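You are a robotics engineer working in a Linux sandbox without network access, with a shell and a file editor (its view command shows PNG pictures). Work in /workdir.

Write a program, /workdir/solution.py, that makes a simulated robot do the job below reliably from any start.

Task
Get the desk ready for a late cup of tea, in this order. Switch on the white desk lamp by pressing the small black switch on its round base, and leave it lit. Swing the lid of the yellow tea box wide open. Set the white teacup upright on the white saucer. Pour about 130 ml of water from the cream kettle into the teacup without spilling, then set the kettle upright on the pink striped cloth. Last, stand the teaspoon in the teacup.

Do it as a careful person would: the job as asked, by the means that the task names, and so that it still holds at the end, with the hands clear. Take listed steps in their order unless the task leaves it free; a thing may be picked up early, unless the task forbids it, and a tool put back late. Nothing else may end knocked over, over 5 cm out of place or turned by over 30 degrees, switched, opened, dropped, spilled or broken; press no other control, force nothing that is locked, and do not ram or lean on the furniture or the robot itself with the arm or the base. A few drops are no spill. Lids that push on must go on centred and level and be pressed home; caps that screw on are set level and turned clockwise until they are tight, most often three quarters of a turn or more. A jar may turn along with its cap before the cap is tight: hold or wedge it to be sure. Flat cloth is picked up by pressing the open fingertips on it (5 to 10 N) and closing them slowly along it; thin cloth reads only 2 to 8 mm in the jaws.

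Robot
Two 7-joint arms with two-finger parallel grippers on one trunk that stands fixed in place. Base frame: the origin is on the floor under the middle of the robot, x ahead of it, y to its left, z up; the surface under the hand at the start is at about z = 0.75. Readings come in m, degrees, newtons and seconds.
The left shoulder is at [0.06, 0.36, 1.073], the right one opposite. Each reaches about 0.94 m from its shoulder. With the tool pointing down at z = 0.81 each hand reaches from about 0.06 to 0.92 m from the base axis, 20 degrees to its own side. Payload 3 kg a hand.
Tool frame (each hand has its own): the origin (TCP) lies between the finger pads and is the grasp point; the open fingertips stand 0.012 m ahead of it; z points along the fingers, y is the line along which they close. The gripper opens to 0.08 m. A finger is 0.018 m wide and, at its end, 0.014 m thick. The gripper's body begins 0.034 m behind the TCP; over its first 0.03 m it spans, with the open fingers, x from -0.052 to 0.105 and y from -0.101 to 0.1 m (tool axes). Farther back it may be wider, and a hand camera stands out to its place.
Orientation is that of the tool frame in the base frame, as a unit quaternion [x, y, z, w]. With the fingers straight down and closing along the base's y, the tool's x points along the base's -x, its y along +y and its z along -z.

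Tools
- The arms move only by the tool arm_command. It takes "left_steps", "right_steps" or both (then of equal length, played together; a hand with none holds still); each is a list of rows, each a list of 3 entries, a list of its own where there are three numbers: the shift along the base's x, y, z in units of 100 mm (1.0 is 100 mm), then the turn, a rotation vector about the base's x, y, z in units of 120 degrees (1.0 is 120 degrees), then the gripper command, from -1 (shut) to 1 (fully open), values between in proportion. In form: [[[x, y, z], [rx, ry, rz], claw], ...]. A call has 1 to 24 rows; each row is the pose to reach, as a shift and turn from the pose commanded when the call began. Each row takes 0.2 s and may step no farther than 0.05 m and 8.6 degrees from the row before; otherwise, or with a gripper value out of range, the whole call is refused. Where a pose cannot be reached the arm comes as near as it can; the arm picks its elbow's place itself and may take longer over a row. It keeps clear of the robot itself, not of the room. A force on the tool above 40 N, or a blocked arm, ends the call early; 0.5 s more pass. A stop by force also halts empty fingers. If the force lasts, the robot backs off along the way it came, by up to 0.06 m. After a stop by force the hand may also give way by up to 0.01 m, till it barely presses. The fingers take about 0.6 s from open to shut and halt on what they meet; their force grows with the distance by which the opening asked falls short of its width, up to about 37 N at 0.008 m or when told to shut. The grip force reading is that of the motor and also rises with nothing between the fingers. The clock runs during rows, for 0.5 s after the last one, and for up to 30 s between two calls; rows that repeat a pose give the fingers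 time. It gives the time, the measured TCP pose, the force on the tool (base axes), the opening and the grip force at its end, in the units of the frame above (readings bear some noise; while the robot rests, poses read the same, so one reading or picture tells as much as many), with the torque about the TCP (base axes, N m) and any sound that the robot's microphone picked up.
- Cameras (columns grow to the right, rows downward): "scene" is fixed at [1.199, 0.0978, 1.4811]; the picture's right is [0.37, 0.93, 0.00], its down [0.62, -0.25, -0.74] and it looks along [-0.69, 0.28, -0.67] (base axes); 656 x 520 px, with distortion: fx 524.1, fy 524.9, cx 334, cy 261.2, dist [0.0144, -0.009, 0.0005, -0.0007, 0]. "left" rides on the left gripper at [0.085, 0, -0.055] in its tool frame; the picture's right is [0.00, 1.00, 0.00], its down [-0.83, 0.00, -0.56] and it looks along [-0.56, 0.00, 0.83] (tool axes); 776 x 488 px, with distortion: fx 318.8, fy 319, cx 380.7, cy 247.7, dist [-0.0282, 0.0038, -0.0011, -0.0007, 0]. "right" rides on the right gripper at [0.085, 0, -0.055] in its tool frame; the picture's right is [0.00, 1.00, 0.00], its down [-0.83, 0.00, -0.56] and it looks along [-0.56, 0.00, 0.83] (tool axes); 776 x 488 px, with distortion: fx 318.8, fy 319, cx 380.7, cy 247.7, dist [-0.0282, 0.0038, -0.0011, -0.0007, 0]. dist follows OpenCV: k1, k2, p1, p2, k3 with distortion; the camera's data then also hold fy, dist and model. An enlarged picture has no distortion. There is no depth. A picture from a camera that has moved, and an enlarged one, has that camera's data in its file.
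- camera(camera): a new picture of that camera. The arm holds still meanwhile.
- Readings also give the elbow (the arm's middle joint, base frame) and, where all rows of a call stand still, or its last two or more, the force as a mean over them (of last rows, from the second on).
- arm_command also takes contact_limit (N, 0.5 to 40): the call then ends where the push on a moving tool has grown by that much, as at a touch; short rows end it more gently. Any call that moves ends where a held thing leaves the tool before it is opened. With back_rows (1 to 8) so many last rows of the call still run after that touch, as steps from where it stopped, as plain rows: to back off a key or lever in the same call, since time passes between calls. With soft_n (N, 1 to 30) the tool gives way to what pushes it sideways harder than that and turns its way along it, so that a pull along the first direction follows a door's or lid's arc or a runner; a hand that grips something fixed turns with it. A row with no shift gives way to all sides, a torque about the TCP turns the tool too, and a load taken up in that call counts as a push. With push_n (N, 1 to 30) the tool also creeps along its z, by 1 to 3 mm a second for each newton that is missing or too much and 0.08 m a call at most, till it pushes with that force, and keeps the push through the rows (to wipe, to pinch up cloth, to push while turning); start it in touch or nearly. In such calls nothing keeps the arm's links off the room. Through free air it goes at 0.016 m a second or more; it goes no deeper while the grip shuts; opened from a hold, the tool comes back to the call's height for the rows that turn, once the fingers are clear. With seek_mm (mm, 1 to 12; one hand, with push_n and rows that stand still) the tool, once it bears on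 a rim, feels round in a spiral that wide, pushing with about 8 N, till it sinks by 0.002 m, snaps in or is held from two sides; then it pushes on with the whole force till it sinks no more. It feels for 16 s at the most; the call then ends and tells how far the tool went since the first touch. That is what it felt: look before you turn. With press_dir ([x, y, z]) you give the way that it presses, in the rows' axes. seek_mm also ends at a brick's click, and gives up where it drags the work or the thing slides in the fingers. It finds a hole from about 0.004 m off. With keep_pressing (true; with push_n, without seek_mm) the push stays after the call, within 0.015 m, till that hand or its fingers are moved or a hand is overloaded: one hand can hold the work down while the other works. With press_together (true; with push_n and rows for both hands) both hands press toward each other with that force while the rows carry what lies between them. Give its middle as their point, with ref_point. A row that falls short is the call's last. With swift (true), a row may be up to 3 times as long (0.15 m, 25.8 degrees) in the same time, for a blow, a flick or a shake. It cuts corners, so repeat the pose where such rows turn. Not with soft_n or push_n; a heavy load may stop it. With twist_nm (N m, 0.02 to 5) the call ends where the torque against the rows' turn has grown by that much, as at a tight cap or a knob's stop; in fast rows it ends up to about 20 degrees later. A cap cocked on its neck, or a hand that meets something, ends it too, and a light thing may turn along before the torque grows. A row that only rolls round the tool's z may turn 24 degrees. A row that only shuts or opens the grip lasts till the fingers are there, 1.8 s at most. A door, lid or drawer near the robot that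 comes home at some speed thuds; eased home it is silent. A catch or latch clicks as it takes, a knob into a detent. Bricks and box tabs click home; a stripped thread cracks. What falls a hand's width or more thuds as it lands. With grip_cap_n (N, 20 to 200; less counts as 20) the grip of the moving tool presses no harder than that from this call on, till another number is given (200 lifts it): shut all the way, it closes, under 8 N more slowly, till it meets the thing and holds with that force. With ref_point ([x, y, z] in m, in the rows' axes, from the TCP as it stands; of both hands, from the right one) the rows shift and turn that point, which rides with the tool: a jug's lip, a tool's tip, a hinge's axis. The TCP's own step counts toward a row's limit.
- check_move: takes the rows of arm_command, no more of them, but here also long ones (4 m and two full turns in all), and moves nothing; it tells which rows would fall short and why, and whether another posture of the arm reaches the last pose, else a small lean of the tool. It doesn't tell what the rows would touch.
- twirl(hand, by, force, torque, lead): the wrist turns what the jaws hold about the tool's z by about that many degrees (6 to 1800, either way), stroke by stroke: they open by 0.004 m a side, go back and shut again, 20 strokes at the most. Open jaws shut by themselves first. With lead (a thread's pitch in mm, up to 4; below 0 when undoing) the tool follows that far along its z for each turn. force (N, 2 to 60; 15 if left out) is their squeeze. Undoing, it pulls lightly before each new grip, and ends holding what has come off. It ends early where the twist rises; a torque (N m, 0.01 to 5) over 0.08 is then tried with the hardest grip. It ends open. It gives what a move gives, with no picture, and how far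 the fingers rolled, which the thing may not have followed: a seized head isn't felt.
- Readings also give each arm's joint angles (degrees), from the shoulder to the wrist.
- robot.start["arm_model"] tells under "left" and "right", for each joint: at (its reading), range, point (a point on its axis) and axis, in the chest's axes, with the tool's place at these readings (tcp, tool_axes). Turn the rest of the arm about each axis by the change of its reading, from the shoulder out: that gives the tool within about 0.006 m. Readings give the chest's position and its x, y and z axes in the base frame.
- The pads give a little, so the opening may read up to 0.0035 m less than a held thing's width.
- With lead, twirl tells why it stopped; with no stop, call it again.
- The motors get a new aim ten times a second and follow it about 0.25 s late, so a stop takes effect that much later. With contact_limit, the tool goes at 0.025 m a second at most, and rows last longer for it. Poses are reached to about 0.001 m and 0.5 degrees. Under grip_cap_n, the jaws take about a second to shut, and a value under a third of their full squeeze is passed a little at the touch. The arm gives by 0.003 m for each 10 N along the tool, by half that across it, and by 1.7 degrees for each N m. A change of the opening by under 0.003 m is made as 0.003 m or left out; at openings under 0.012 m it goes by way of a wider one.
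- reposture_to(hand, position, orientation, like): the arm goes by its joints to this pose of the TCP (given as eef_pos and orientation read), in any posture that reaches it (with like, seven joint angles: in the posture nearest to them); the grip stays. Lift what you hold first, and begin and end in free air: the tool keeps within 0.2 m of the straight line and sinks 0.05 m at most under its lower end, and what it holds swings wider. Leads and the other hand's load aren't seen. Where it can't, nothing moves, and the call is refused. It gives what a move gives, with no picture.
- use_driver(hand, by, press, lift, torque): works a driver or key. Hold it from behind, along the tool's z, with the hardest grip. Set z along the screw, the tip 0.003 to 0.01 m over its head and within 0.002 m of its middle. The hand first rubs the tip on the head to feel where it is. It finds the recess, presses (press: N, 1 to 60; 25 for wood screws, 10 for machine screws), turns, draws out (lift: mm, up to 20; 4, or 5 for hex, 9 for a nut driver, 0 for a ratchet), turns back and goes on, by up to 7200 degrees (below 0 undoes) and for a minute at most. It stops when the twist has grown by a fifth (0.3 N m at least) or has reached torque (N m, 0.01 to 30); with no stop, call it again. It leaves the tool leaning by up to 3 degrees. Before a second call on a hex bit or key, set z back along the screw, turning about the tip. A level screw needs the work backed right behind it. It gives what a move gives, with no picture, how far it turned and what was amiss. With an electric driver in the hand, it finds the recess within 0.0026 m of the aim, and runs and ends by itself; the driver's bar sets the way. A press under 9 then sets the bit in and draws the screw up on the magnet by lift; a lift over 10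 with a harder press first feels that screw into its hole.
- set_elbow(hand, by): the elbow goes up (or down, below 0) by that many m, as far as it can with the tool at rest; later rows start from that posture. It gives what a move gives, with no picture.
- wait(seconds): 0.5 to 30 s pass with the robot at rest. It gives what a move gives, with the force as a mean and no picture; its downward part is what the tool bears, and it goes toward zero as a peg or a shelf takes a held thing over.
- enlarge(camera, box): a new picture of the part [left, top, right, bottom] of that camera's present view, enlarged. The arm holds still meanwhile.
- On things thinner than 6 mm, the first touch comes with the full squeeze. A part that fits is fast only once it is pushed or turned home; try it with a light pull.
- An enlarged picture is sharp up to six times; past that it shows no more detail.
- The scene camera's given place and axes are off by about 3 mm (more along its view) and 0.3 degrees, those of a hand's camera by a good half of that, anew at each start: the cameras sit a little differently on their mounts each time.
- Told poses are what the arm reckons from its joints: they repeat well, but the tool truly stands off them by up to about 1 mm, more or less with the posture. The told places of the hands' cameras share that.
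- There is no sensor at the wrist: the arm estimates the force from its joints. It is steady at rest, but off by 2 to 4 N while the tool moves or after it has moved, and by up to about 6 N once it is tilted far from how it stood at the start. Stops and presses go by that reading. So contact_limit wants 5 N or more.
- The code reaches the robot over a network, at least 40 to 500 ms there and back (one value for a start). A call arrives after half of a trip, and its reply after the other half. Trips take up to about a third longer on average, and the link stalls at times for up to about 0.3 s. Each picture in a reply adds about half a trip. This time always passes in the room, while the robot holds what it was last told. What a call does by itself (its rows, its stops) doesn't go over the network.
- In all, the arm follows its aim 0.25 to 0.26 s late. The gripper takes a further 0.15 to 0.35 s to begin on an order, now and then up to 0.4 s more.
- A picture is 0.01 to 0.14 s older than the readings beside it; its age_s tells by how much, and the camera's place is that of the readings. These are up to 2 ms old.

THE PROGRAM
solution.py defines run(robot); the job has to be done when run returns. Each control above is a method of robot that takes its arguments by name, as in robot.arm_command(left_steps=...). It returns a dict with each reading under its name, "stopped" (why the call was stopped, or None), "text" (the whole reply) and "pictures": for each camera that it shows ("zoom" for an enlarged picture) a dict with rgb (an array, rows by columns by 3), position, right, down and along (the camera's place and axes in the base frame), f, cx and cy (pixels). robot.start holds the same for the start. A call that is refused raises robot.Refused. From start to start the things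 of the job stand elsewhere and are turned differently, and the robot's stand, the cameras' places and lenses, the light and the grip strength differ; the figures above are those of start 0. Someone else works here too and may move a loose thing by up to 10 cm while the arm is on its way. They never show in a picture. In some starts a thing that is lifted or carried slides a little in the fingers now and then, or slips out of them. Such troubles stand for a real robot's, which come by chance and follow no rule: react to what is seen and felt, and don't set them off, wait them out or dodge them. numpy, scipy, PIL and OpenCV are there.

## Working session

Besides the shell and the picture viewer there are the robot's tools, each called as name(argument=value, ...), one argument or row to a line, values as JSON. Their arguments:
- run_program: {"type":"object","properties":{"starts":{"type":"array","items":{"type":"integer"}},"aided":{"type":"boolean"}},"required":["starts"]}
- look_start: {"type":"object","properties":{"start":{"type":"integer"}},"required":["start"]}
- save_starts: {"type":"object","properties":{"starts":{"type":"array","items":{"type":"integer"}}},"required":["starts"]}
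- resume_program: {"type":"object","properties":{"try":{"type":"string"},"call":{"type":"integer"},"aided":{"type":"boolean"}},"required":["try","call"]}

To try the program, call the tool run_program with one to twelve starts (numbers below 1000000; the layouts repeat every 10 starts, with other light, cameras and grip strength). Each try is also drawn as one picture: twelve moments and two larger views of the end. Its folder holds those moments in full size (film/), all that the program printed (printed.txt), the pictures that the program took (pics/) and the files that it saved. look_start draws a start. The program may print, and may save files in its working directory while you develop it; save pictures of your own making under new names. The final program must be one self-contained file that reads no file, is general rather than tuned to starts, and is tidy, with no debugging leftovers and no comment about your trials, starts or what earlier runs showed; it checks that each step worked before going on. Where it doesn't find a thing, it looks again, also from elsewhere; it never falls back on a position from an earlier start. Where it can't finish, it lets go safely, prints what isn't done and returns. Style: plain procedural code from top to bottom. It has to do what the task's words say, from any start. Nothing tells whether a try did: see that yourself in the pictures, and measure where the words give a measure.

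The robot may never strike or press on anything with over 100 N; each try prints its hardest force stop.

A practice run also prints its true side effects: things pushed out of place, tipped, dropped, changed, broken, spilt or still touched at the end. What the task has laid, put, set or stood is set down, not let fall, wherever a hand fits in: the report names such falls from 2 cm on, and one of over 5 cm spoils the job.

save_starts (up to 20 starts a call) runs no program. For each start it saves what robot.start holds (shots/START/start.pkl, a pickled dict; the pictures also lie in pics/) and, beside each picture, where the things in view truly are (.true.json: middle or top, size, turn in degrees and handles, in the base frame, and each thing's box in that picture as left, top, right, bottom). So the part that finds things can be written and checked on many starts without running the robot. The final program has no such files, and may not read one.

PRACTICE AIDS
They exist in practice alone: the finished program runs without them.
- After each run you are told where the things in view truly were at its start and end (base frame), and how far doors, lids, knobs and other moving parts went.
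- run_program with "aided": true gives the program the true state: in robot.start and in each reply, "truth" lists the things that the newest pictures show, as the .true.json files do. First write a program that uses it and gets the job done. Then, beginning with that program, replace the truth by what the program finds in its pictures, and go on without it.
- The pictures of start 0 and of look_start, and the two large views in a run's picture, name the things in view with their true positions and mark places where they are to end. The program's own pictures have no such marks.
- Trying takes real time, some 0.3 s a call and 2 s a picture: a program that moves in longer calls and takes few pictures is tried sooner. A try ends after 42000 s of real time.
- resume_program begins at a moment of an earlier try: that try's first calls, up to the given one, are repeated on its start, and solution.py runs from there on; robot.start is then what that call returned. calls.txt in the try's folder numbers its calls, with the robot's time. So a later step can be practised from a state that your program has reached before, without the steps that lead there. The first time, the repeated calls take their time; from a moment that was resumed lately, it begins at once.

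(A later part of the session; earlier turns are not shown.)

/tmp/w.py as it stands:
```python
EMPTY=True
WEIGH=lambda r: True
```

run_program(
  starts=[58],
  aided=true,
)

```text
start 58: the program crashed; ended at 0 s after 0 calls; force stops 0; side effects: none; picture: runs/037_start58/film.png
truly, at the start (base frame, m): desk lamp switch middle [0.893, -0.116, 0.772], slid to -0.0 (shut 0.0, open 0.002); tea box lid middle [0.649, -0.07, 0.8], turned to -0.0 degrees (shut 0.0, open 115.0); teacup middle [0.516, -0.038, 0.781], turned 2.0 degrees; saucer middle [0.57, -0.24, 0.76], turned -90.0 degrees; kettle middle [0.338, -0.106, 0.848], turned 80.0 degrees; dish cloth middle [0.41, -0.45, 0.753], its own corners [[0.334, -0.373, 0.751], [0.333, -0.38, 0.753], [0.337, -0.379, 0.754], [0.341, -0.376, 0.756]], 27% lying open; teaspoon middle [0.604, -0.439, 0.757], turned 170.0 degrees; kettle lid middle [0.333, -0.134, 0.949], turned to -0.0 degrees (shut 0.0, open 82.0); kettle switch middle [0.438, -0.099, 0.772], turned to -0.0 degrees (shut 0.0, open 14.0); scale power key middle [0.588, -0.504, 0.766], slid to -0.0 (shut 0.0, open 0.002); tea box middle [0.65, -0.07, 0.774], turned -90.0 degrees; desk scale middle [0.656, -0.57, 0.759], turned -98.0 degrees; scale tare key middle [0.573, -0.615, 0.766], slid to -0.0 (shut 0.0, open 0.002); game console middle [0.74, -0.26, 0.767], turned -90.0 degrees; wallet middle [0.775, -0.4, 0.759], turned -78.0 degrees
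truly, at the end (base frame, m): desk lamp switch middle [0.893, -0.116, 0.772], slid to -0.0 (shut 0.0, open 0.002); tea box lid middle [0.649, -0.07, 0.8], turned to -0.0 degrees (shut 0.0, open 115.0); teacup middle [0.516, -0.038, 0.781], turned 2.0 degrees; saucer middle [0.57, -0.24, 0.76], turned -90.0 degrees; kettle middle [0.338, -0.106, 0.848], turned 80.0 degrees; dish cloth middle [0.41, -0.45, 0.753], its own corners [[0.334, -0.373, 0.751], [0.333, -0.38, 0.753], [0.337, -0.379, 0.754], [0.341, -0.376, 0.756]], 27% lying open; teaspoon middle [0.604, -0.439, 0.757], turned 170.0 degrees; kettle lid middle [0.333, -0.134, 0.949], turned to -0.0 degrees (shut 0.0, open 82.0); kettle switch middle [0.438, -0.099, 0.772], turned to -0.0 degrees (shut 0.0, open 14.0); scale power key middle [0.588, -0.504, 0.766], slid to -0.0 (shut 0.0, open 0.002); tea box middle [0.65, -0.07, 0.774], turned -90.0 degrees; desk scale middle [0.656, -0.57, 0.759], turned -98.0 degrees; scale tare key middle [0.573, -0.615, 0.766], slid to -0.0 (shut 0.0, open 0.002); game console middle [0.74, -0.26, 0.767], turned -90.0 degrees; wallet middle [0.775, -0.4, 0.759], turned -78.0 degrees
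truly, parts that move: desk lamp switch slides from 0 (shut) to 2 (open) mm: -0 at the start, -0 to -0 on the way, -0 at the end; tea box lid turns from 0 (shut) to 115 (open) degrees: -0 at the start, -0 to -0 on the way, -0 at the end; kettle lid turns from 0 (shut) to 82 (open) degrees: -0 at the start, -0 to -0 on the way, -0 at the end; kettle switch turns from 0 (shut) to 14 (open) degrees: -0 at the start, -0 to -0 on the way, -0 at the end; scale power key slides from 0 (shut) to 2 (open) mm: -0 at the start, -0 to -0 on the way, -0 at the end; scale tare key slides from 0 (shut) to 2 (open) mm: -0 at the start, -0 to -0 on the way, -0 at the end
Traceback (most recent call last):
  File "solution.py", line 2203, in run
    begin(robot); weigh_cup(False); return
    ~~~~~^^^^^^^
  File "solution.py", line 2024, in begin
    take_stock([view_of(picture, camera) for camera, picture in robot.start["pictures"].items()])
    ~~~~~~~~~~^^^^^^^^^^^^^^^^^^^^^^^^^^^^^^^^^^^^^^^^^^^^^^^^^^^^^^^^^^^^^^^^^^^^^^^^^^^^^^^^^^^
  File "solution.py", line 1085, in take_stock
    locate(views, name, thorough=False)
    ~~~~~~^^^^^^^^^^^^^^^^^^^^^^^^^^^^^
  File "solution.py", line 2122, in g
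    r=f(*a,**k)
  File "solution.py", line 1070, in locate
    sighting = likeliest(name, found, state["misses"][name]) if found else None
               ~~~~~~~~~^^^^^^^^^^^^^^^^^^^^^^^^^^^^^^^^^^^^
  File "solution.py", line 2123, in g
    if after: after(r,*a,**k)
              ~~~~~^^^^^^^^^^
TypeError: <lambda>() takes 3 positional arguments but 4 were given
```

```bash
cd /workdir && cat dev/trace.py && cat dev/weigh.py && cat dev/exp.sh && cat dev/build.sh && wc -l dev/src/*
```

```text
# ---- dev only: logging against the truth
import pickle,sys,os
T0=time.time(); DUMP=[]
def log(*a):
    with open('log.txt','a') as f: print('[%.0f/%.0f]'%(state['readings']['clock'],time.time()-T0),*a,file=f)
FULL={'cup':'teacup','kettle':'kettle','spoon':'teaspoon'}
def snapshot(cam,tag):
    DUMP.append(dict(cam=cam,tag=tag,truth=dict(TR),lid=state['lid open'],things=dict(state['things']),
        arms={h:dict(q=posture(h),pose=pose_of(h),width=float(reading(h,'width')),holds=state[h]['holds'],grip=state[h].get('grip'),mount=state[h]['mount']) for h in HANDS}))
    pickle.dump(DUMP,open('dump.pkl','wb'))
def look(camera):
    r=note(state['robot'].camera(camera=camera)); f=sys._getframe(1)
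    snapshot(camera,(f.f_back if f.f_code.co_name[0]=='<' else f).f_code.co_name+' '+str(f.f_locals.get('name','')))
    return view_of(r['pictures'][camera],camera)
def off(name):
    T=true_things()
    if name not in T or name not in state['things']: return np.zeros(3)
    p,t=state['things'][name],T[name]
    return np.r_[1000*(p[0]-t[0])[:2],np.degrees(wrap(yaw_of(p)-yaw_of(t)))*(name not in('saucer','cloth'))].round().astype(int)
def wrapped(name,after=None,before=None):
    f=globals()[name]
    def g(*a,**k):
        if before: before(*a,**k)
        r=f(*a,**k)
        if after: after(r,*a,**k)
        return r
    globals()[name]=g
LAST={}
wrapped('likeliest',lambda r,name,s: LAST.update(r))
def _loc(r,views,name,thorough):
    e=off(name)
    if (thorough and not r) or np.hypot(*e[:2])>10 or abs(e[2])>20: log('   locate',name,'thorough' if thorough else '',r,e,'m %.2f s %.2f'%(LAST.get('match',0),LAST.get('seen',0)))
wrapped('locate',_loc)
wrapped('look_closely',lambda r,name,hand: log('  close',name,'' if r else 'MISS',off(name),'m %.2f s %.2f'%(LAST['match'],LAST['seen'])))
def _load(r,hand):
    n=state[hand]['holds']; p=held_pose(hand); t=TR.get(FULL[n])
    if t:
        e=np.r_[1000*(placed({'cup':[0.013,0,0.031],'kettle':[0.031,0,0.098],'spoon':[0,0,0.007]}[n],p)-t['centre']),np.degrees(np.arccos(p[1][2,2].clip(-1,1)))-t['tilt']].round().astype(int)
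        if n!='spoon' and (not r or abs(e).max()>4): log('  load',n,'' if r else 'SLIPPED',e,'w %.4f'%reading(hand,'width'))
wrapped('check_hold',_load)
wrapped('seek',lambda r,name: log('  SEEK',name,r))
wrapped('best',lambda p,plans,what: log('  plan',what,p['hand'],'ease %.2f cost %.2f'%(p['ease'],p['cost']),*(['nudge %.0f'%np.degrees(yaw_of(p['nudge']))] if 'nudge' in p else []),*(['clear',p['clearance']] if 'clearance' in p else [])))
wrapped('lid_angle',lambda r,hand: log('  lid %.0f'%np.degrees(r),TR.get('tea box lid',{}).get('now')))
wrapped('spoon_stands',lambda r,hand: log('  spoon stands',r,TR.get('teaspoon',{}).get('tilt')))
wrapped('post_watcher',lambda r,hand,plan: log('  watcher',r[0],'dist %.2f el %.0f'%tuple(f(d) for d in [(placed(CAMERA_PLACE,pose_of(r[0])) if r[0] in HANDS else state['scene eye'])-state['things']['cup'][0]] for f in (np.linalg.norm,lambda d:np.degrees(np.arcsin(unit(d)[2])))),'cup',off('cup'),'scene shift',(1000*(np.array(state['scene eyes'] or [state['scene eye']])-state['scene eye']))[:,:2].round().astype(int).tolist()))
wrapped('frame_cup',lambda r,camera: r or log('  NO FRAME',camera))
wrapped('grasp',lambda r,name,*a: log('  grasped',name,'w %.4f'%reading(r[0]['hand'],'width')))
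def _play(s,hand,poses,**o):
    extra=[l for l in state['readings']['text'].split('\n') if not l.startswith(('left_','right_','chest','clock','stops so','hardest')) and 'joints allow' not in l]
    if extra: log('     ',sys._getframe(3).f_code.co_name,[e[:46] for e in extra],'F',reading(hand,'force'),'off',(1000*(pose_of(hand)[0]-poses[-1][0])).round(),*([np.degrees(posture(hand)).round()] if 'blocked' in str(s) else []))
wrapped('play',_play)
_print=print
def print(*a,**k):
    if 'file' not in k: log('PRINT',*a)
    _print(*a,**k)
def _step(words,work):
    def g(): log(words.upper()); work()
    return g
STEPS=[(w,d,_step(w,f)) for w,d,f in STEPS]
WATCH=[]; TILT=[0]
wrapped('tip_kettle',lambda r,hand,axes,clearance,rest=0: TILT.__setitem__(0,np.degrees(np.arccos(held_pose(hand)[1][2,2]))))
def _watch(r,camera,box,cup):
    WATCH.append(dict(t=state['readings']['clock'],tilt=TILT[0],true_tilt=TR['kettle'].get('tilt'),ml=r[1],cup=r[0],camera=camera,truth={k:TR[k] for k in ('kettle','teacup')})); pickle.dump(WATCH,open('watch.pkl','wb'))
wrapped('watch_cup',_watch)
def _poured(r,*a): log('  POUR',' '.join('%.0f:%.1f/%.0f'%(w['t']-WATCH[0]['t'],w['tilt'],w['ml']) for w in WATCH))
wrapped('pour',_poured)
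_run=run
def run(robot):
    _run(robot)
    try:
        c=true_things()['cup']; v=look('scene'); q=pixels(v,placed(np.vstack([ring(0.11,h,12) for h in (0,0.06)]),c))
        robot.enlarge(camera='scene',box=[int(x) for x in (*q.min(0),*q.max(0))])
        q=pixels(v,placed(np.vstack([ring(0.06,h,12) for h in (0,0.08)]),c)); log('FINAL ml %.0f'%watch_cup('scene',[int(x) for x in (*q.min(0),*q.max(0))],c)[1])
    except Exception as e: log('final look failed',e)
wrapped('magnified',lambda r,views,name,s: log('   zoom',(1000*(r['pose'][0]-true_things().get(name,UNMOVED)[0])[:2]).round(),'%.2f -> %.2f s %.2f'%(s['match'],r['match'],r['seen'])))
def read_scale(tag):
    c=(np.array(TR['scale power key']['centre'])+TR['scale tare key']['centre'])/2
    note(state['robot'].wait(seconds=2))
    for cam in ('scene','right'):
        v=look(cam)
        try: state['robot'].enlarge(camera=cam,box=box_round(v,c+ring(0.06,0,8)))
        except Exception as e: log('no zoom',e)
    log('SCALE',tag,len(DUMP))
def weigh_cup(back):
    key=np.array(TR['scale power key']['centre']); mid=(key+TR['scale tare key']['centre'])/2; c=np.array(TR['desk scale']['centre'])
    pan=c+0.022*unit((c-mid)*[1,1,0]); hand='right'
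    def power():
        ch=[dict(pose=(key+0.09*UP,a),aim=(key-a@[0,0,0.012],a)) for a in [tool_axes(-UP,heading(t)) for t in np.radians(range(0,360,30))]]
        p=extend(open_plans(ch,hands=(hand,),opening=0),'p',lambda p:[dict(way=[p['aim']])],floor=None,opening=0)[0]
        set_jaws(hand,0); travel(hand,p['first']); move(hand,raised(p['aim'],0.012)); glide(hand,raised(p['aim'],-0.012),step=0.0015,contact_limit=9); move(hand,raised(p['aim'],0.09)); go_home(hand)
    if not state.get('on'): power(); state['on']=True
    read_scale('bare'); saucer=state['things']['saucer']
    def shift(goal,z):
        state['things']['saucer']=standing(goal,0); state['things']['cup']=true_things()['cup']; lift=state['things']['cup'][0][2]-DESK
        plan=best(plan_cup_way(plan_cup_grasp()),'x'); h=plan['hand']; set_jaws(h,0.03); travel(h,plan['first']); move(h,plan['aim'],step=0.008); set_jaws(h,0)
        g=plan['grip']; state[h].update(holds='cup',grip=g,load=load_of('cup',g),trail=[])
        S=[raised(s,0.025) for s in plan['over stops']]; carry(h,*S,step=0.008,angle=0.04); carry(h,standing(goal,yaw_of(S[-1]),z+0.012),step=0.004); lower(h,standing(goal,yaw_of(S[-1]),z)); let_go(h); go_home(h)
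        state['things']['saucer']=saucer; look('scene'); state['things']['cup']=true_things()['cup']
    shift(pan,0.018); read_scale('cup')
    c=true_things()['cup']; box=box_round(look('scene'),placed(np.vstack([ring(0.06,h,12) for h in (0,0.08)]),c)); log('LEVEL on scale',[round(watch_cup('scene',box,c)[1]) for _ in range(2)])
_run2=run
def run(robot):
    if not WEIGH(robot): return _run2(robot)
    if EMPTY:
        begin(robot); weigh_cup(False); return
    STEPS.pop(); _run2(robot); weigh_cup(False)
#!/bin/bash
# exp.sh extra.py.. : solution.py = sources + dev logging + extras
cd /workdir; cat dev/src/[a-z]_*.py dev/truth.py dev/trace.py "$@" > solution.py; python3 -m py_compile solution.py
#!/bin/bash
cd /workdir; cat dev/src/[a-z]_*.py > solution.py; python3 -m py_compile solution.py
   114 dev/src/a_core.py
   408 dev/src/b_arm.py
    73 dev/src/c_things.py
    93 dev/src/d_shapes.py
   311 dev/src/e_sight.py
   184 dev/src/f_look.py
   280 dev/src/m_hands.py
   138 dev/src/n_steps.py
   167 dev/src/o_kettle.py
   149 dev/src/p_pour.py
    83 dev/src/q_spoon.py
    65 dev/src/z_main.py
  2065 total
```

```bash
cd /workdir && sed -i "s/wrapped('likeliest',lambda r,name,s: LAST.update(r))/wrapped('likeliest',lambda r,*a: LAST.update(r))/" dev/trace.py && printf 'EMPTY=True\nWEIGH=lambda r: True\n' > /tmp/w.py; bash dev/exp.sh dev/weigh.py /tmp/w.py; cat dev/src/a_core.py dev/src/b_arm.py
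```

```text
"""Get the desk ready for tea: lamp, tea box, cup, pour, kettle, spoon."""
from itertools import product

import cv2
import numpy as np
from scipy.spatial import ConvexHull
from scipy.spatial.transform import Rotation

HANDS = ("left", "right")
UP = np.array([0.0, 0.0, 1.0])
DESK = 0.75

# What the program knows as it runs: the robot, its last readings, the things found.
state = {}


class Failed(Exception):
    """An attempt at a step did not work."""


# ---------------------------------------------------------------- geometry

def unit(v):
    v = np.asarray(v, float)
    return v / np.linalg.norm(v, axis=-1, keepdims=True)


def heading(angle):
    return np.array([np.cos(angle), np.sin(angle), 0.0])


def bearing(v):
    return float(np.arctan2(v[1], v[0]))


def wrap(angle):
    return (angle + np.pi) % (2 * np.pi) - np.pi


def spin(axis, angle):
    return Rotation.from_rotvec(unit(axis) * angle).as_matrix()


def turn_between(first, second):
    return Rotation.from_matrix(second @ np.swapaxes(first, -1, -2)).as_rotvec()


def tool_axes(fingers, closing):
    """The tool's orientation with its z along fingers and its y nearest to closing."""
    z = unit(fingers)
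    y = unit(closing - z * (closing @ z))
    return np.column_stack([np.cross(y, z), y, z])


def between(first, second, step=0.02, angle=np.radians(5)):
    """Poses on the straight way from the first pose to the second, the first left out."""
    shift, turn = second[0] - first[0], turn_between(first[1], second[1])
    count = max(1, int(np.ceil(max(np.linalg.norm(shift) / step, np.linalg.norm(turn) / angle))))
    parts = np.arange(1, count + 1) / count
    turns = Rotation.from_rotvec(parts[:, None] * turn).as_matrix()
    return [(first[0] + shift * part, rot @ first[1]) for part, rot in zip(parts, turns)]


def through(poses, step=0.02, angle=np.radians(5)):
    return [pose for a, b in zip(poses, poses[1:]) for pose in between(a, b, step, angle)]


def ring(radius, height, count, centre=(0.0, 0.0)):
    angles = np.arange(count) * 2 * np.pi / count
    return np.column_stack([centre[0] + radius * np.cos(angles), centre[1] + radius * np.sin(angles),
                            np.full(count, height)])


# A pose is a place and a matrix of axes.
UNMOVED = np.zeros(3), np.eye(3)


def standing(place, yaw, height=0.0):
    return np.array([place[0], place[1], DESK + height]), spin(UP, yaw)


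def yaw_of(pose):
    """Where the pose's x points, seen from above, however far it is tipped about its y."""
    return bearing(np.cross(pose[1][:, 1], UP))


def placed(points, pose):
    return np.asarray(points, float) @ pose[1].T + pose[0]


def joined(outer, inner):
    return placed(inner[0], outer), outer[1] @ inner[1]


def inverse(pose):
    return -pose[1].T @ pose[0], pose[1].T


def raised(pose, height):
    return pose[0] + height * UP, pose[1]


def backed(pose, distance):
    return pose[0] - distance * pose[1][:, 2], pose[1]


def tipped(point, place, yaw, tilt):
    """The pose of a thing that has this point of its own at place, and its x end up by tilt."""
    axes = spin(UP, yaw) @ spin([0, 1, 0], -tilt)
    return place - axes @ point, axes


def near(first, second, distance, angle):
    return np.linalg.norm(first[0] - second[0]) < distance and np.linalg.norm(turn_between(first[1], second[1])) < angle

# ---------------------------------------------------------------- the arms' kinematics and bulk

# Balls that wrap the right arm with all joints at zero: link, place from the shoulder, radius.
# The left arm is its mirror image.
SHOULDER_BALLS = [
    [0, -0.03, 0, -0.28, 0.115], [0, 0, 0, -0.2, 0.07], [1, 0, 0, -0.12, 0.065], [1, 0, -0.07, 0, 0.065],
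    [1, 0, -0.03, -0.03, 0.065], [2, 0, 0.07, 0, 0.065], [2, 0, 0.03, 0.05, 0.062], [2, 0, 0, 0.12, 0.062],
    [2, 0, 0, 0.18, 0.062]]
ELBOW_BALLS = [
    [3, 0, 0, 0.24, 0.062], [3, 0.04, 0.03, 0.28, 0.062], [3, 0.0825, 0.06, 0.316, 0.06], [3, 0.0825, 0.02, 0.316, 0.06],
    [4, 0.0825, -0.02, 0.316, 0.06], [4, 0.0825, -0.06, 0.316, 0.06], [4, 0.04, -0.03, 0.35, 0.062], [4, 0, 0, 0.4, 0.062],
    [5, 0, 0, 0.46, 0.062], [5, 0, 0.03, 0.51, 0.055], [5, 0, 0.07, 0.56, 0.04]]
WRIST_BALLS = [
    [5, 0, 0.09, 0.61, 0.036], [5, 0, 0.09, 0.655, 0.04], [5, 0, 0.075, 0.7, 0.058], [5, 0, 0.03, 0.7, 0.055],
    [6, 0, -0.005, 0.7, 0.055], [6, -0.045, 0, 0.69, 0.05], [6, -0.088, 0, 0.66, 0.053],
    [6, -0.088, 0, 0.71, 0.052], [7, -0.088, 0, 0.765, 0.052]]
ARM_BALLS = np.array(SHOULDER_BALLS + ELBOW_BALLS + WRIST_BALLS)
# Balls that wrap a hand, in the tool frame.
HAND_BALLS = np.array(
    [[0, y, -0.072, 0.034] for y in np.linspace(-0.075, 0.075, 6)]
    + [[0, y, -0.047, 0.017] for y in np.linspace(-0.087, 0.087, 8)]
    + [[0, y, -0.128, 0.037] for y in (-0.062, 0.062)]
    + [[-0.038, y, z, 0.019] for y in (-0.009, 0.009) for z in (-0.052, -0.075)]
    + [[0.092, 0, -0.064, 0.025], [0.055, 0, -0.08, 0.016]])
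JOINT_MARGIN = np.radians(7)


def learn_arms(start):
    """Put each arm's model into the base frame with all its joints at zero."""
    chest, axes = np.array(start["chest position"]), np.array(start["chest axes"]).T
    for hand in HANDS:
        model = start["arm_model"][hand]
        rot, shift, points, lines = axes, chest, [], []
        for point, axis, at in zip(np.array(model["point"]), unit(model["axis"]), model["at"]):
            points.append(rot @ point + shift)
            lines.append(rot @ axis)
            back = spin(axis, -np.radians(at))
            rot, shift = rot @ back, shift + rot @ (point - back @ point)
        left, _, right = np.linalg.svd(rot @ np.array(model["tool_axes"]).T)
        cross = np.array([np.cross(np.eye(3), line) for line in lines])
        state[hand] = {"points": np.array(points), "axes": np.array(lines), "cross": cross,
                       "tcp": rot @ model["tcp"] + shift, "tool": left @ right,
                       "limits": np.radians(model["range"]).T, "mount": np.zeros(3),
                       "opening": 0.08, "holds": None, "load": np.zeros((0, 4))}


def link_frames(hand, joints):
    """For postures (n, 7): how each link is turned (n, 8, 3, 3) and shifted (n, 8, 3)."""
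    arm = state[hand]
    sin, cos = np.sin(joints)[..., None, None], np.cos(joints)[..., None, None]
    own = np.eye(3) + sin * arm["cross"] + (1 - cos) * (arm["cross"] @ arm["cross"])
    offset = arm["points"] - (own @ arm["points"][..., None])[..., 0]
    rots, shifts = np.empty((len(joints), 8, 3, 3)), np.zeros((len(joints), 8, 3))
    rots[:, 0] = np.eye(3)
    for i in range(7):
        rots[:, i + 1] = rots[:, i] @ own[:, i]
        shifts[:, i + 1] = shifts[:, i] + (rots[:, i] @ offset[:, i, :, None])[..., 0]
    return rots, shifts


def tool_pose(hand, joints):
    rots, shifts = link_frames(hand, joints[None])
    return rots[0, 7] @ state[hand]["tcp"] + shifts[0, 7], rots[0, 7] @ state[hand]["tool"]


def step_towards(hand, joints, places, axes, most=0.35):
    """One least-norm step of each posture towards its pose; also gives how far off it was."""
    arm = state[hand]
    rots, shifts = link_frames(hand, joints)
    tcp, tool = rots[:, 7] @ arm["tcp"] + shifts[:, 7], rots[:, 7] @ arm["tool"]
    lines = (rots[:, :7] @ arm["axes"][..., None])[..., 0]
    points = (rots[:, :7] @ arm["points"][..., None])[..., 0] + shifts[:, :7]
    effect = np.concatenate([np.cross(lines, tcp[:, None] - points), 0.3 * lines], axis=2)
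    error = np.concatenate([places - tcp, 0.3 * turn_between(tool, axes)], axis=1)
    normal = np.swapaxes(effect, 1, 2) @ effect + 1e-4 * np.eye(6)
    step = (effect @ np.linalg.solve(normal, error[..., None]))[..., 0]
    step /= np.maximum(1, np.abs(step).max(axis=1, keepdims=True) / most)
    return joints + step, np.linalg.norm(error, axis=1)


def limit_room(hand, joints):
    low, high = state[hand]["limits"]
    return np.minimum(joints - low, high - joints).min(axis=-1)


def postures(hand, poses, seeds=40):
    """Postures that reach these poses, and for each the number of its pose."""
    low, high = state[hand]["limits"]
    which = np.repeat(np.arange(len(poses)), seeds)
    places, axes = (np.array([pose[i] for pose in poses])[which] for i in (0, 1))
    joints = state["random"].uniform(0.8 * low + 0.2 * high, 0.2 * low + 0.8 * high, (len(which), 7))
    joints[::seeds] = posture(hand)
    for _ in range(36):
        joints, error = step_towards(hand, joints, places, axes)
        joints = np.clip(joints, low + JOINT_MARGIN, high - JOINT_MARGIN)
    good = error < 5e-4
    return joints[good], which[good]


def follow(hand, joints, ways):
    """The postures (n, m, 7) that the arm takes along n ways of poses, and which ways it can go."""
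    places, axes = (np.array([[pose[i] for pose in way] for way in ways]) for i in (0, 1))
    track, able = [joints], np.ones(len(joints), bool)
    for k in range(places.shape[1] - 1):
        shift, turn = places[:, k + 1] - places[:, k], turn_between(axes[:, k], axes[:, k + 1])
        count = int(max(np.linalg.norm(shift, axis=1).max() / 0.025, np.linalg.norm(turn, axis=1).max() / 0.12)) + 1
        for part in np.arange(1, count + 1) / count:
            alive = np.flatnonzero(able)
            if len(alive) == 0:
                break
            aim = (places[alive, k] + part * shift[alive],
                   Rotation.from_rotvec(part * turn[alive]).as_matrix() @ axes[alive, k])
            reached = joints[alive]
            for _ in range(3):
                reached, error = step_towards(hand, reached, *aim)
            able[alive] = ((error < 1e-3) & (np.abs(reached - joints[alive]).max(axis=1) < 0.4)
                           & (limit_room(hand, reached) > 0.5 * JOINT_MARGIN))
            joints = joints.copy()
            joints[alive] = reached
            track.append(joints)
    return np.stack(track, axis=1), able


def tool_balls(opening):
    fingers = [[0, side * (opening / 2 + out), z, r] for side in (-1, 1)
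               for out, z, r in ((0.007, 0.002, 0.011), (0.017, -0.02, 0.013))]
    return np.vstack([HAND_BALLS, fingers])


def arm_balls(hand, joints, opening=None, load=None):
    """Centres (n, m, 3) and radii of the balls round the arm, its hand and what that holds."""
    arm = state[hand]
    own = tool_balls(arm["opening"] if opening is None else opening)
    load = arm["load"] if load is None else load
    own = np.concatenate([np.broadcast_to(part, (len(joints), *part.shape[-2:])) for part in (own, load)], axis=1)
    rots, shifts = link_frames(hand, joints)
    link = ARM_BALLS[:, 0].astype(int)
    at_zero = ARM_BALLS[:, 1:4] * [1, -1 if hand == "left" else 1, 1] + arm["points"][0]
    centres = (rots[:, link] @ at_zero[..., None])[..., 0] + shifts[:, link]
    on_tool = (own[..., :3] @ arm["tool"].T + arm["tcp"]) @ np.swapaxes(rots[:, 7], 1, 2) + shifts[:, 7, None]
    return np.concatenate([centres, on_tool], axis=1), np.r_[ARM_BALLS[:, 4], own[0, :, 3]]


def cylinder_gap(points, foot, top, radius):
    length = np.linalg.norm(top - foot)
    offset = points - foot
    along = offset @ ((top - foot) / length)
    aside = np.sqrt(np.maximum(np.einsum("...i,...i", offset, offset) - along ** 2, 0)) - radius
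    beyond = np.maximum(-along, along - length)
    return np.hypot(np.maximum(aside, 0), np.maximum(beyond, 0)) + np.minimum(np.maximum(aside, beyond), 0)


def ball_gap(first, first_radii, second, second_radii):
    squares = ((first ** 2).sum(-1)[..., None] + (second ** 2).sum(-1)[..., None, :]
               - 2 * first @ np.swapaxes(second, -1, -2))
    return (np.sqrt(np.maximum(squares, 0)) - first_radii[:, None] - second_radii).min(axis=(-1, -2))


def room(hand, joints, touching=(), gone=(), floor=0.04, opening=None, load=None):
    """The least gap, for each posture, between the arm and the things, the desk and the robot.

    Fingers and load may touch the things named in touching, and the hand may come close to them;
    those in gone are not there. Hand and load keep floor over the desk; with None only the
    hand's body has to stay off it.
    """
    shape = joints.shape[:-1]
    joints = joints.reshape(-1, 7)
    if len(joints) > 600:
        own_loads = load is not None and load.ndim == 3
        return np.concatenate([
            room(hand, joints[i:i + 600], touching, gone, floor, opening, load[i:i + 600] if own_loads else load)
            for i in range(0, len(joints), 600)]).reshape(shape)
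    centres, radii = arm_balls(hand, joints, opening, load)
    elbow, wrist, palm, fingers = np.cumsum([len(part) for part in (SHOULDER_BALLS, ELBOW_BALLS, WRIST_BALLS, HAND_BALLS)])
    height = centres[..., 2] - radii - DESK
    theirs, their_radii = arm_balls(other_hand(hand), posture(other_hand(hand))[None])
    gaps = [height[:, elbow:palm].min(axis=1) - 0.03, height[:, palm:fingers].min(axis=1) + 0.005,
            0.95 - (np.abs(centres[..., 1]) + radii).max(axis=1),
            ball_gap(centres[:, wrist:], radii[wrist:], centres[:, :elbow], radii[:elbow]) - 0.035,
            ball_gap(centres[:, palm:], radii[palm:], centres[:, elbow:wrist], radii[elbow:wrist]) + 0.01,
            ball_gap(centres[:, elbow:], radii[elbow:], theirs[:, :elbow], their_radii[:elbow]) - 0.005,
            ball_gap(centres[:, elbow:], radii[elbow:], theirs[:, elbow:], their_radii[elbow:]) - 0.02]
    if floor is not None:
        gaps.append(height[:, palm:].min(axis=1) - floor + 0.015)
    least, most = centres.min(axis=0) - radii[:, None] - 0.05, centres.max(axis=0) + radii[:, None] + 0.05
    for name, cylinders in obstacles().items():
        for foot, top, radius in () if name in gone else cylinders:
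            close = (most > np.minimum(foot, top) - radius) & (least < np.maximum(foot, top) + radius)
            close = np.flatnonzero(close.all(axis=1))
            close = close[(close >= elbow) & ((close < fingers) | (name not in touching))]
            if len(close):
                gap = cylinder_gap(centres[:, close], foot, top, radius) - radii[close]
                gaps.append(np.where((close >= palm) & (name in touching), 3 * gap + 0.012, gap).min(axis=1))
    return np.min(gaps, axis=0).reshape(shape)


def other_hand(hand):
    return HANDS[1 - HANDS.index(hand)]


def joint_line(first, second):
    count = max(2, int(np.ceil(np.abs(second - first).max() / np.radians(2.5))) + 1)
    return np.linspace(first, second, count)


def find_route(hand, goal, margin=0.03):
    """Postures from the present one to the goal, with clear straight joint moves between them."""
    begin = posture(hand)
    ends = np.array([begin, goal])
    end_room = np.minimum(room(hand, ends) - 0.002, margin)

    def clear(first, second):
        line = joint_line(first, second)
        away = np.abs(line[:, None] - ends).max(axis=2)
        needed = np.minimum(margin, (end_room + 0.06 * away).min(axis=1))
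        return bool((room(hand, line) >= needed).all())

    route = [begin, goal] if clear(begin, goal) else None
    low, high = state[hand]["limits"]
    trees = [[(begin, None)], [(goal, None)]]
    for attempt in range(3000):
        if route:
            break
        tree, other_tree = trees[attempt % 2], trees[1 - attempt % 2]
        aim = state["random"].uniform(low + JOINT_MARGIN, high - JOINT_MARGIN)
        if attempt % 4 < 2:
            aim = 0.6 * (begin + state["random"].uniform() * (goal - begin)) + 0.4 * aim
        parent = min(tree, key=lambda node: np.abs(node[0] - aim).sum())
        aim = parent[0] + (aim - parent[0]) * min(1, state["random"].uniform(0.2, 1) / np.abs(aim - parent[0]).max())
        if not clear(parent[0], aim):
            continue
        tree.append((aim, parent))
        partner = min(other_tree, key=lambda node: np.abs(node[0] - aim).sum())
        if clear(aim, partner[0]):
            route = branch(tree[-1])[::-1] + branch(partner)
            route = route[::-1] if attempt % 2 else route
    if not route:
        return None
    for _ in range(4):
        route = route[:1] + [q for a, b in zip(route, route[1:]) for q in ((a + b) / 2, b)]
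        short, i = route[:1], 0
        while i < len(route) - 1:
            i = next((j for j in range(len(route) - 1, i + 1, -1) if clear(route[i], route[j])), i + 1)
            short.append(route[i])
        route = short[::-1]
    return route


def branch(node):
    chain = []
    while node:
        chain.append(node[0])
        node = node[1]
    return chain


# ---------------------------------------------------------------- planning

# A plan is a dict: the hand, its first and its latest posture, its latest pose, its legs by
# name, the ease of its tightest spot (1 is ample, 0 is touching) and its cost.

def worth(plan):
    return plan["ease"] - plan["cost"]


def ease_of(hand, track, gap):
    """How far a run of postures keeps from things, from joint limits and from a stretched arm."""
    limits = limit_room(hand, track).min(axis=-1) / np.radians(22)
    stretch = (track[..., 3].min(axis=-1) - np.radians(30)) / np.radians(25)
    return np.minimum(np.minimum(limits, stretch), np.minimum(gap / 0.025, 1))


def best_plans(plans, count):
    """The best plans of each hand, leaving out those that are all but the same as a better one."""
    kept = {hand: {} for hand in HANDS}
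    for plan in sorted(plans, key=worth, reverse=True):
        if len(kept[plan["hand"]]) < count:
            kept[plan["hand"]].setdefault(tuple(np.round(np.r_[plan["first"], plan["joints"]] / 0.35)), plan)
    return sorted([plan for hand in HANDS for plan in kept[hand].values()], key=worth, reverse=True)


def open_plans(choices, hands=HANDS, count=120, seeds=16, **checks):
    """Plans that begin at one of the choices: dicts with a pose, a cost and what else is to be kept."""
    plans = []
    for hand in hands:
        joints, which = postures(hand, [choice["pose"] for choice in choices], seeds)
        if len(joints) == 0:
            continue
        ease = ease_of(hand, joints[:, None], room(hand, joints, **checks))
        far = 0.015 * np.abs(joints - posture(hand)).sum(axis=1) + 0.15 * np.maximum(0, np.abs(joints[:, 1]) - 1)
        far += state["doubt"] * state["random"].uniform(size=len(choices))[which]
        plans += [dict(choices[i], hand=hand, first=q, joints=q, ease=e, cost=choices[i].get("cost", 0) + c)
                  for q, i, e, c in zip(joints, which, ease, far) if e > 0]
    return best_plans(plans, count)


def plan_from_here(hand, **kept):
    return [dict(kept, hand=hand, first=posture(hand), joints=posture(hand), pose=pose_of(hand), ease=1.0, cost=0.0)]


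def extend(plans, leg, options, count=30, **checks):
    """Add a leg to the plans. options(plan) lists dicts with a way of poses, a cost and what is to be kept."""
    longer = []
    for hand in HANDS:
        pairs = [(plan, option) for plan in plans if plan["hand"] == hand for option in options(plan)]
        if not pairs:
            continue
        track, able = follow(hand, np.array([plan["joints"] for plan, _ in pairs]),
                             [[plan["pose"], *option["way"]] for plan, option in pairs])
        if not able.any():
            continue
        pairs, track = [pair for pair, good in zip(pairs, able) if good], track[able]
        settings = dict(checks)
        if callable(settings.get("load")):
            settings["load"] = np.repeat([checks["load"](plan) for plan, _ in pairs], track.shape[1], axis=0)
        gap = room(hand, track, **settings)
        # A tight spot at the very beginning is not this leg's fault.
        left_behind = np.clip(np.abs(track - track[:, :1]).sum(axis=2) / 0.5, 0, 1)
        gap += np.maximum(0.02 - gap[:, :1], 0) * (1 - left_behind)
        ease = ease_of(hand, track[:, 1:], gap.min(axis=1))
        effort = 0.01 * np.abs(np.diff(track, axis=1)).sum(axis=(1, 2))
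        longer += [{**plan, **option, leg: option["way"], "pose": option["way"][-1], "joints": run[-1],
                    "ease": min(plan["ease"], e), "cost": plan["cost"] + option.get("cost", 0) + c}
                   for (plan, option), run, e, c in zip(pairs, track, ease, effort) if e > 0]
    return best_plans(longer, count)


# ---------------------------------------------------------------- moving

def note(reply):
    if "left_eef_pos" in reply:
        state["readings"] = reply
    return reply


def reading(hand, name):
    return np.array(state["readings"][hand + "_" + name], float)


def posture(hand):
    return np.radians(reading(hand, "joint angles"))


def pose_of(hand):
    return reading(hand, "eef_pos"), Rotation.from_quat(reading(hand, "orientation")).as_matrix()


def play(hand, poses, **options):
    """Take the tool through these poses, one row each. Gives the reason if it was stopped."""
    claw = float(np.clip(state[hand]["opening"] / 0.04 - 1, -1, 1))
    for first in range(0, len(poses), 24):
        place, axes = pose_of(hand)
        if not near((place, axes), poses[first], 0.048, 0.147):
            return "out of reach"
        rows = [[(10 * (p - place)).tolist(), (np.degrees(turn_between(axes, r)) / 120).tolist(), claw]
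                for p, r in poses[first:first + 24]]
        stopped = note(state["robot"].arm_command(**{hand + "_steps": rows}, **options))["stopped"]
        if stopped:
            return stopped
    return None


def glide(hand, *poses, step=0.02, angle=np.radians(5), rest=1, **options):
    """Go straight from pose to pose. Gives the reason if it was stopped."""
    way = through([pose_of(hand), *poses], step, angle)
    return play(hand, way + way[-1:] * rest, **options)


def move(hand, *poses, **options):
    """Like glide, for a way that has to be free."""
    stopped = glide(hand, *poses, **options)
    if stopped or not near(pose_of(hand), poses[-1], 0.012, 0.09):
        raise Failed(f"the {hand} hand did not get where it should ({stopped or 'out of reach'})")


def set_jaws(hand, opening, rows=4, **options):
    state[hand]["opening"] = opening
    play(hand, [pose_of(hand)] * rows, **options)
    return float(reading(hand, "width"))


def swing(hand, goal, depth=0):
    """One straight joint move, halved where the robot finds it too wide."""
    place, axes = tool_pose(hand, goal)
    try:
        reply = note(state["robot"].reposture_to(hand=hand, position=place.tolist(), like=np.degrees(goal).tolist(),
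                                                 orientation=Rotation.from_matrix(axes).as_quat().tolist()))
    except state["robot"].Refused as refusal:
        if depth == 3:
            raise Failed(f"the {hand} arm could not change its posture ({refusal})")
        swing(hand, (posture(hand) + goal) / 2, depth + 1)
        swing(hand, goal, depth + 1)
        return
    if reply["stopped"]:
        raise Failed(f"the {hand} arm was stopped on its way ({reply['stopped']})")


def travel(hand, goal):
    """Take the arm through free air to a posture."""
    route = find_route(hand, goal) or find_route(hand, goal, 0.012)
    if not route:
        raise Failed(f"no free way for the {hand} arm")
    for first, second in zip(route, route[1:]):
        pieces = int(np.ceil(np.abs(second - first).max() / np.radians(70)))
        for joints in np.linspace(first, second, pieces + 1)[1:]:
            swing(hand, joints)
```

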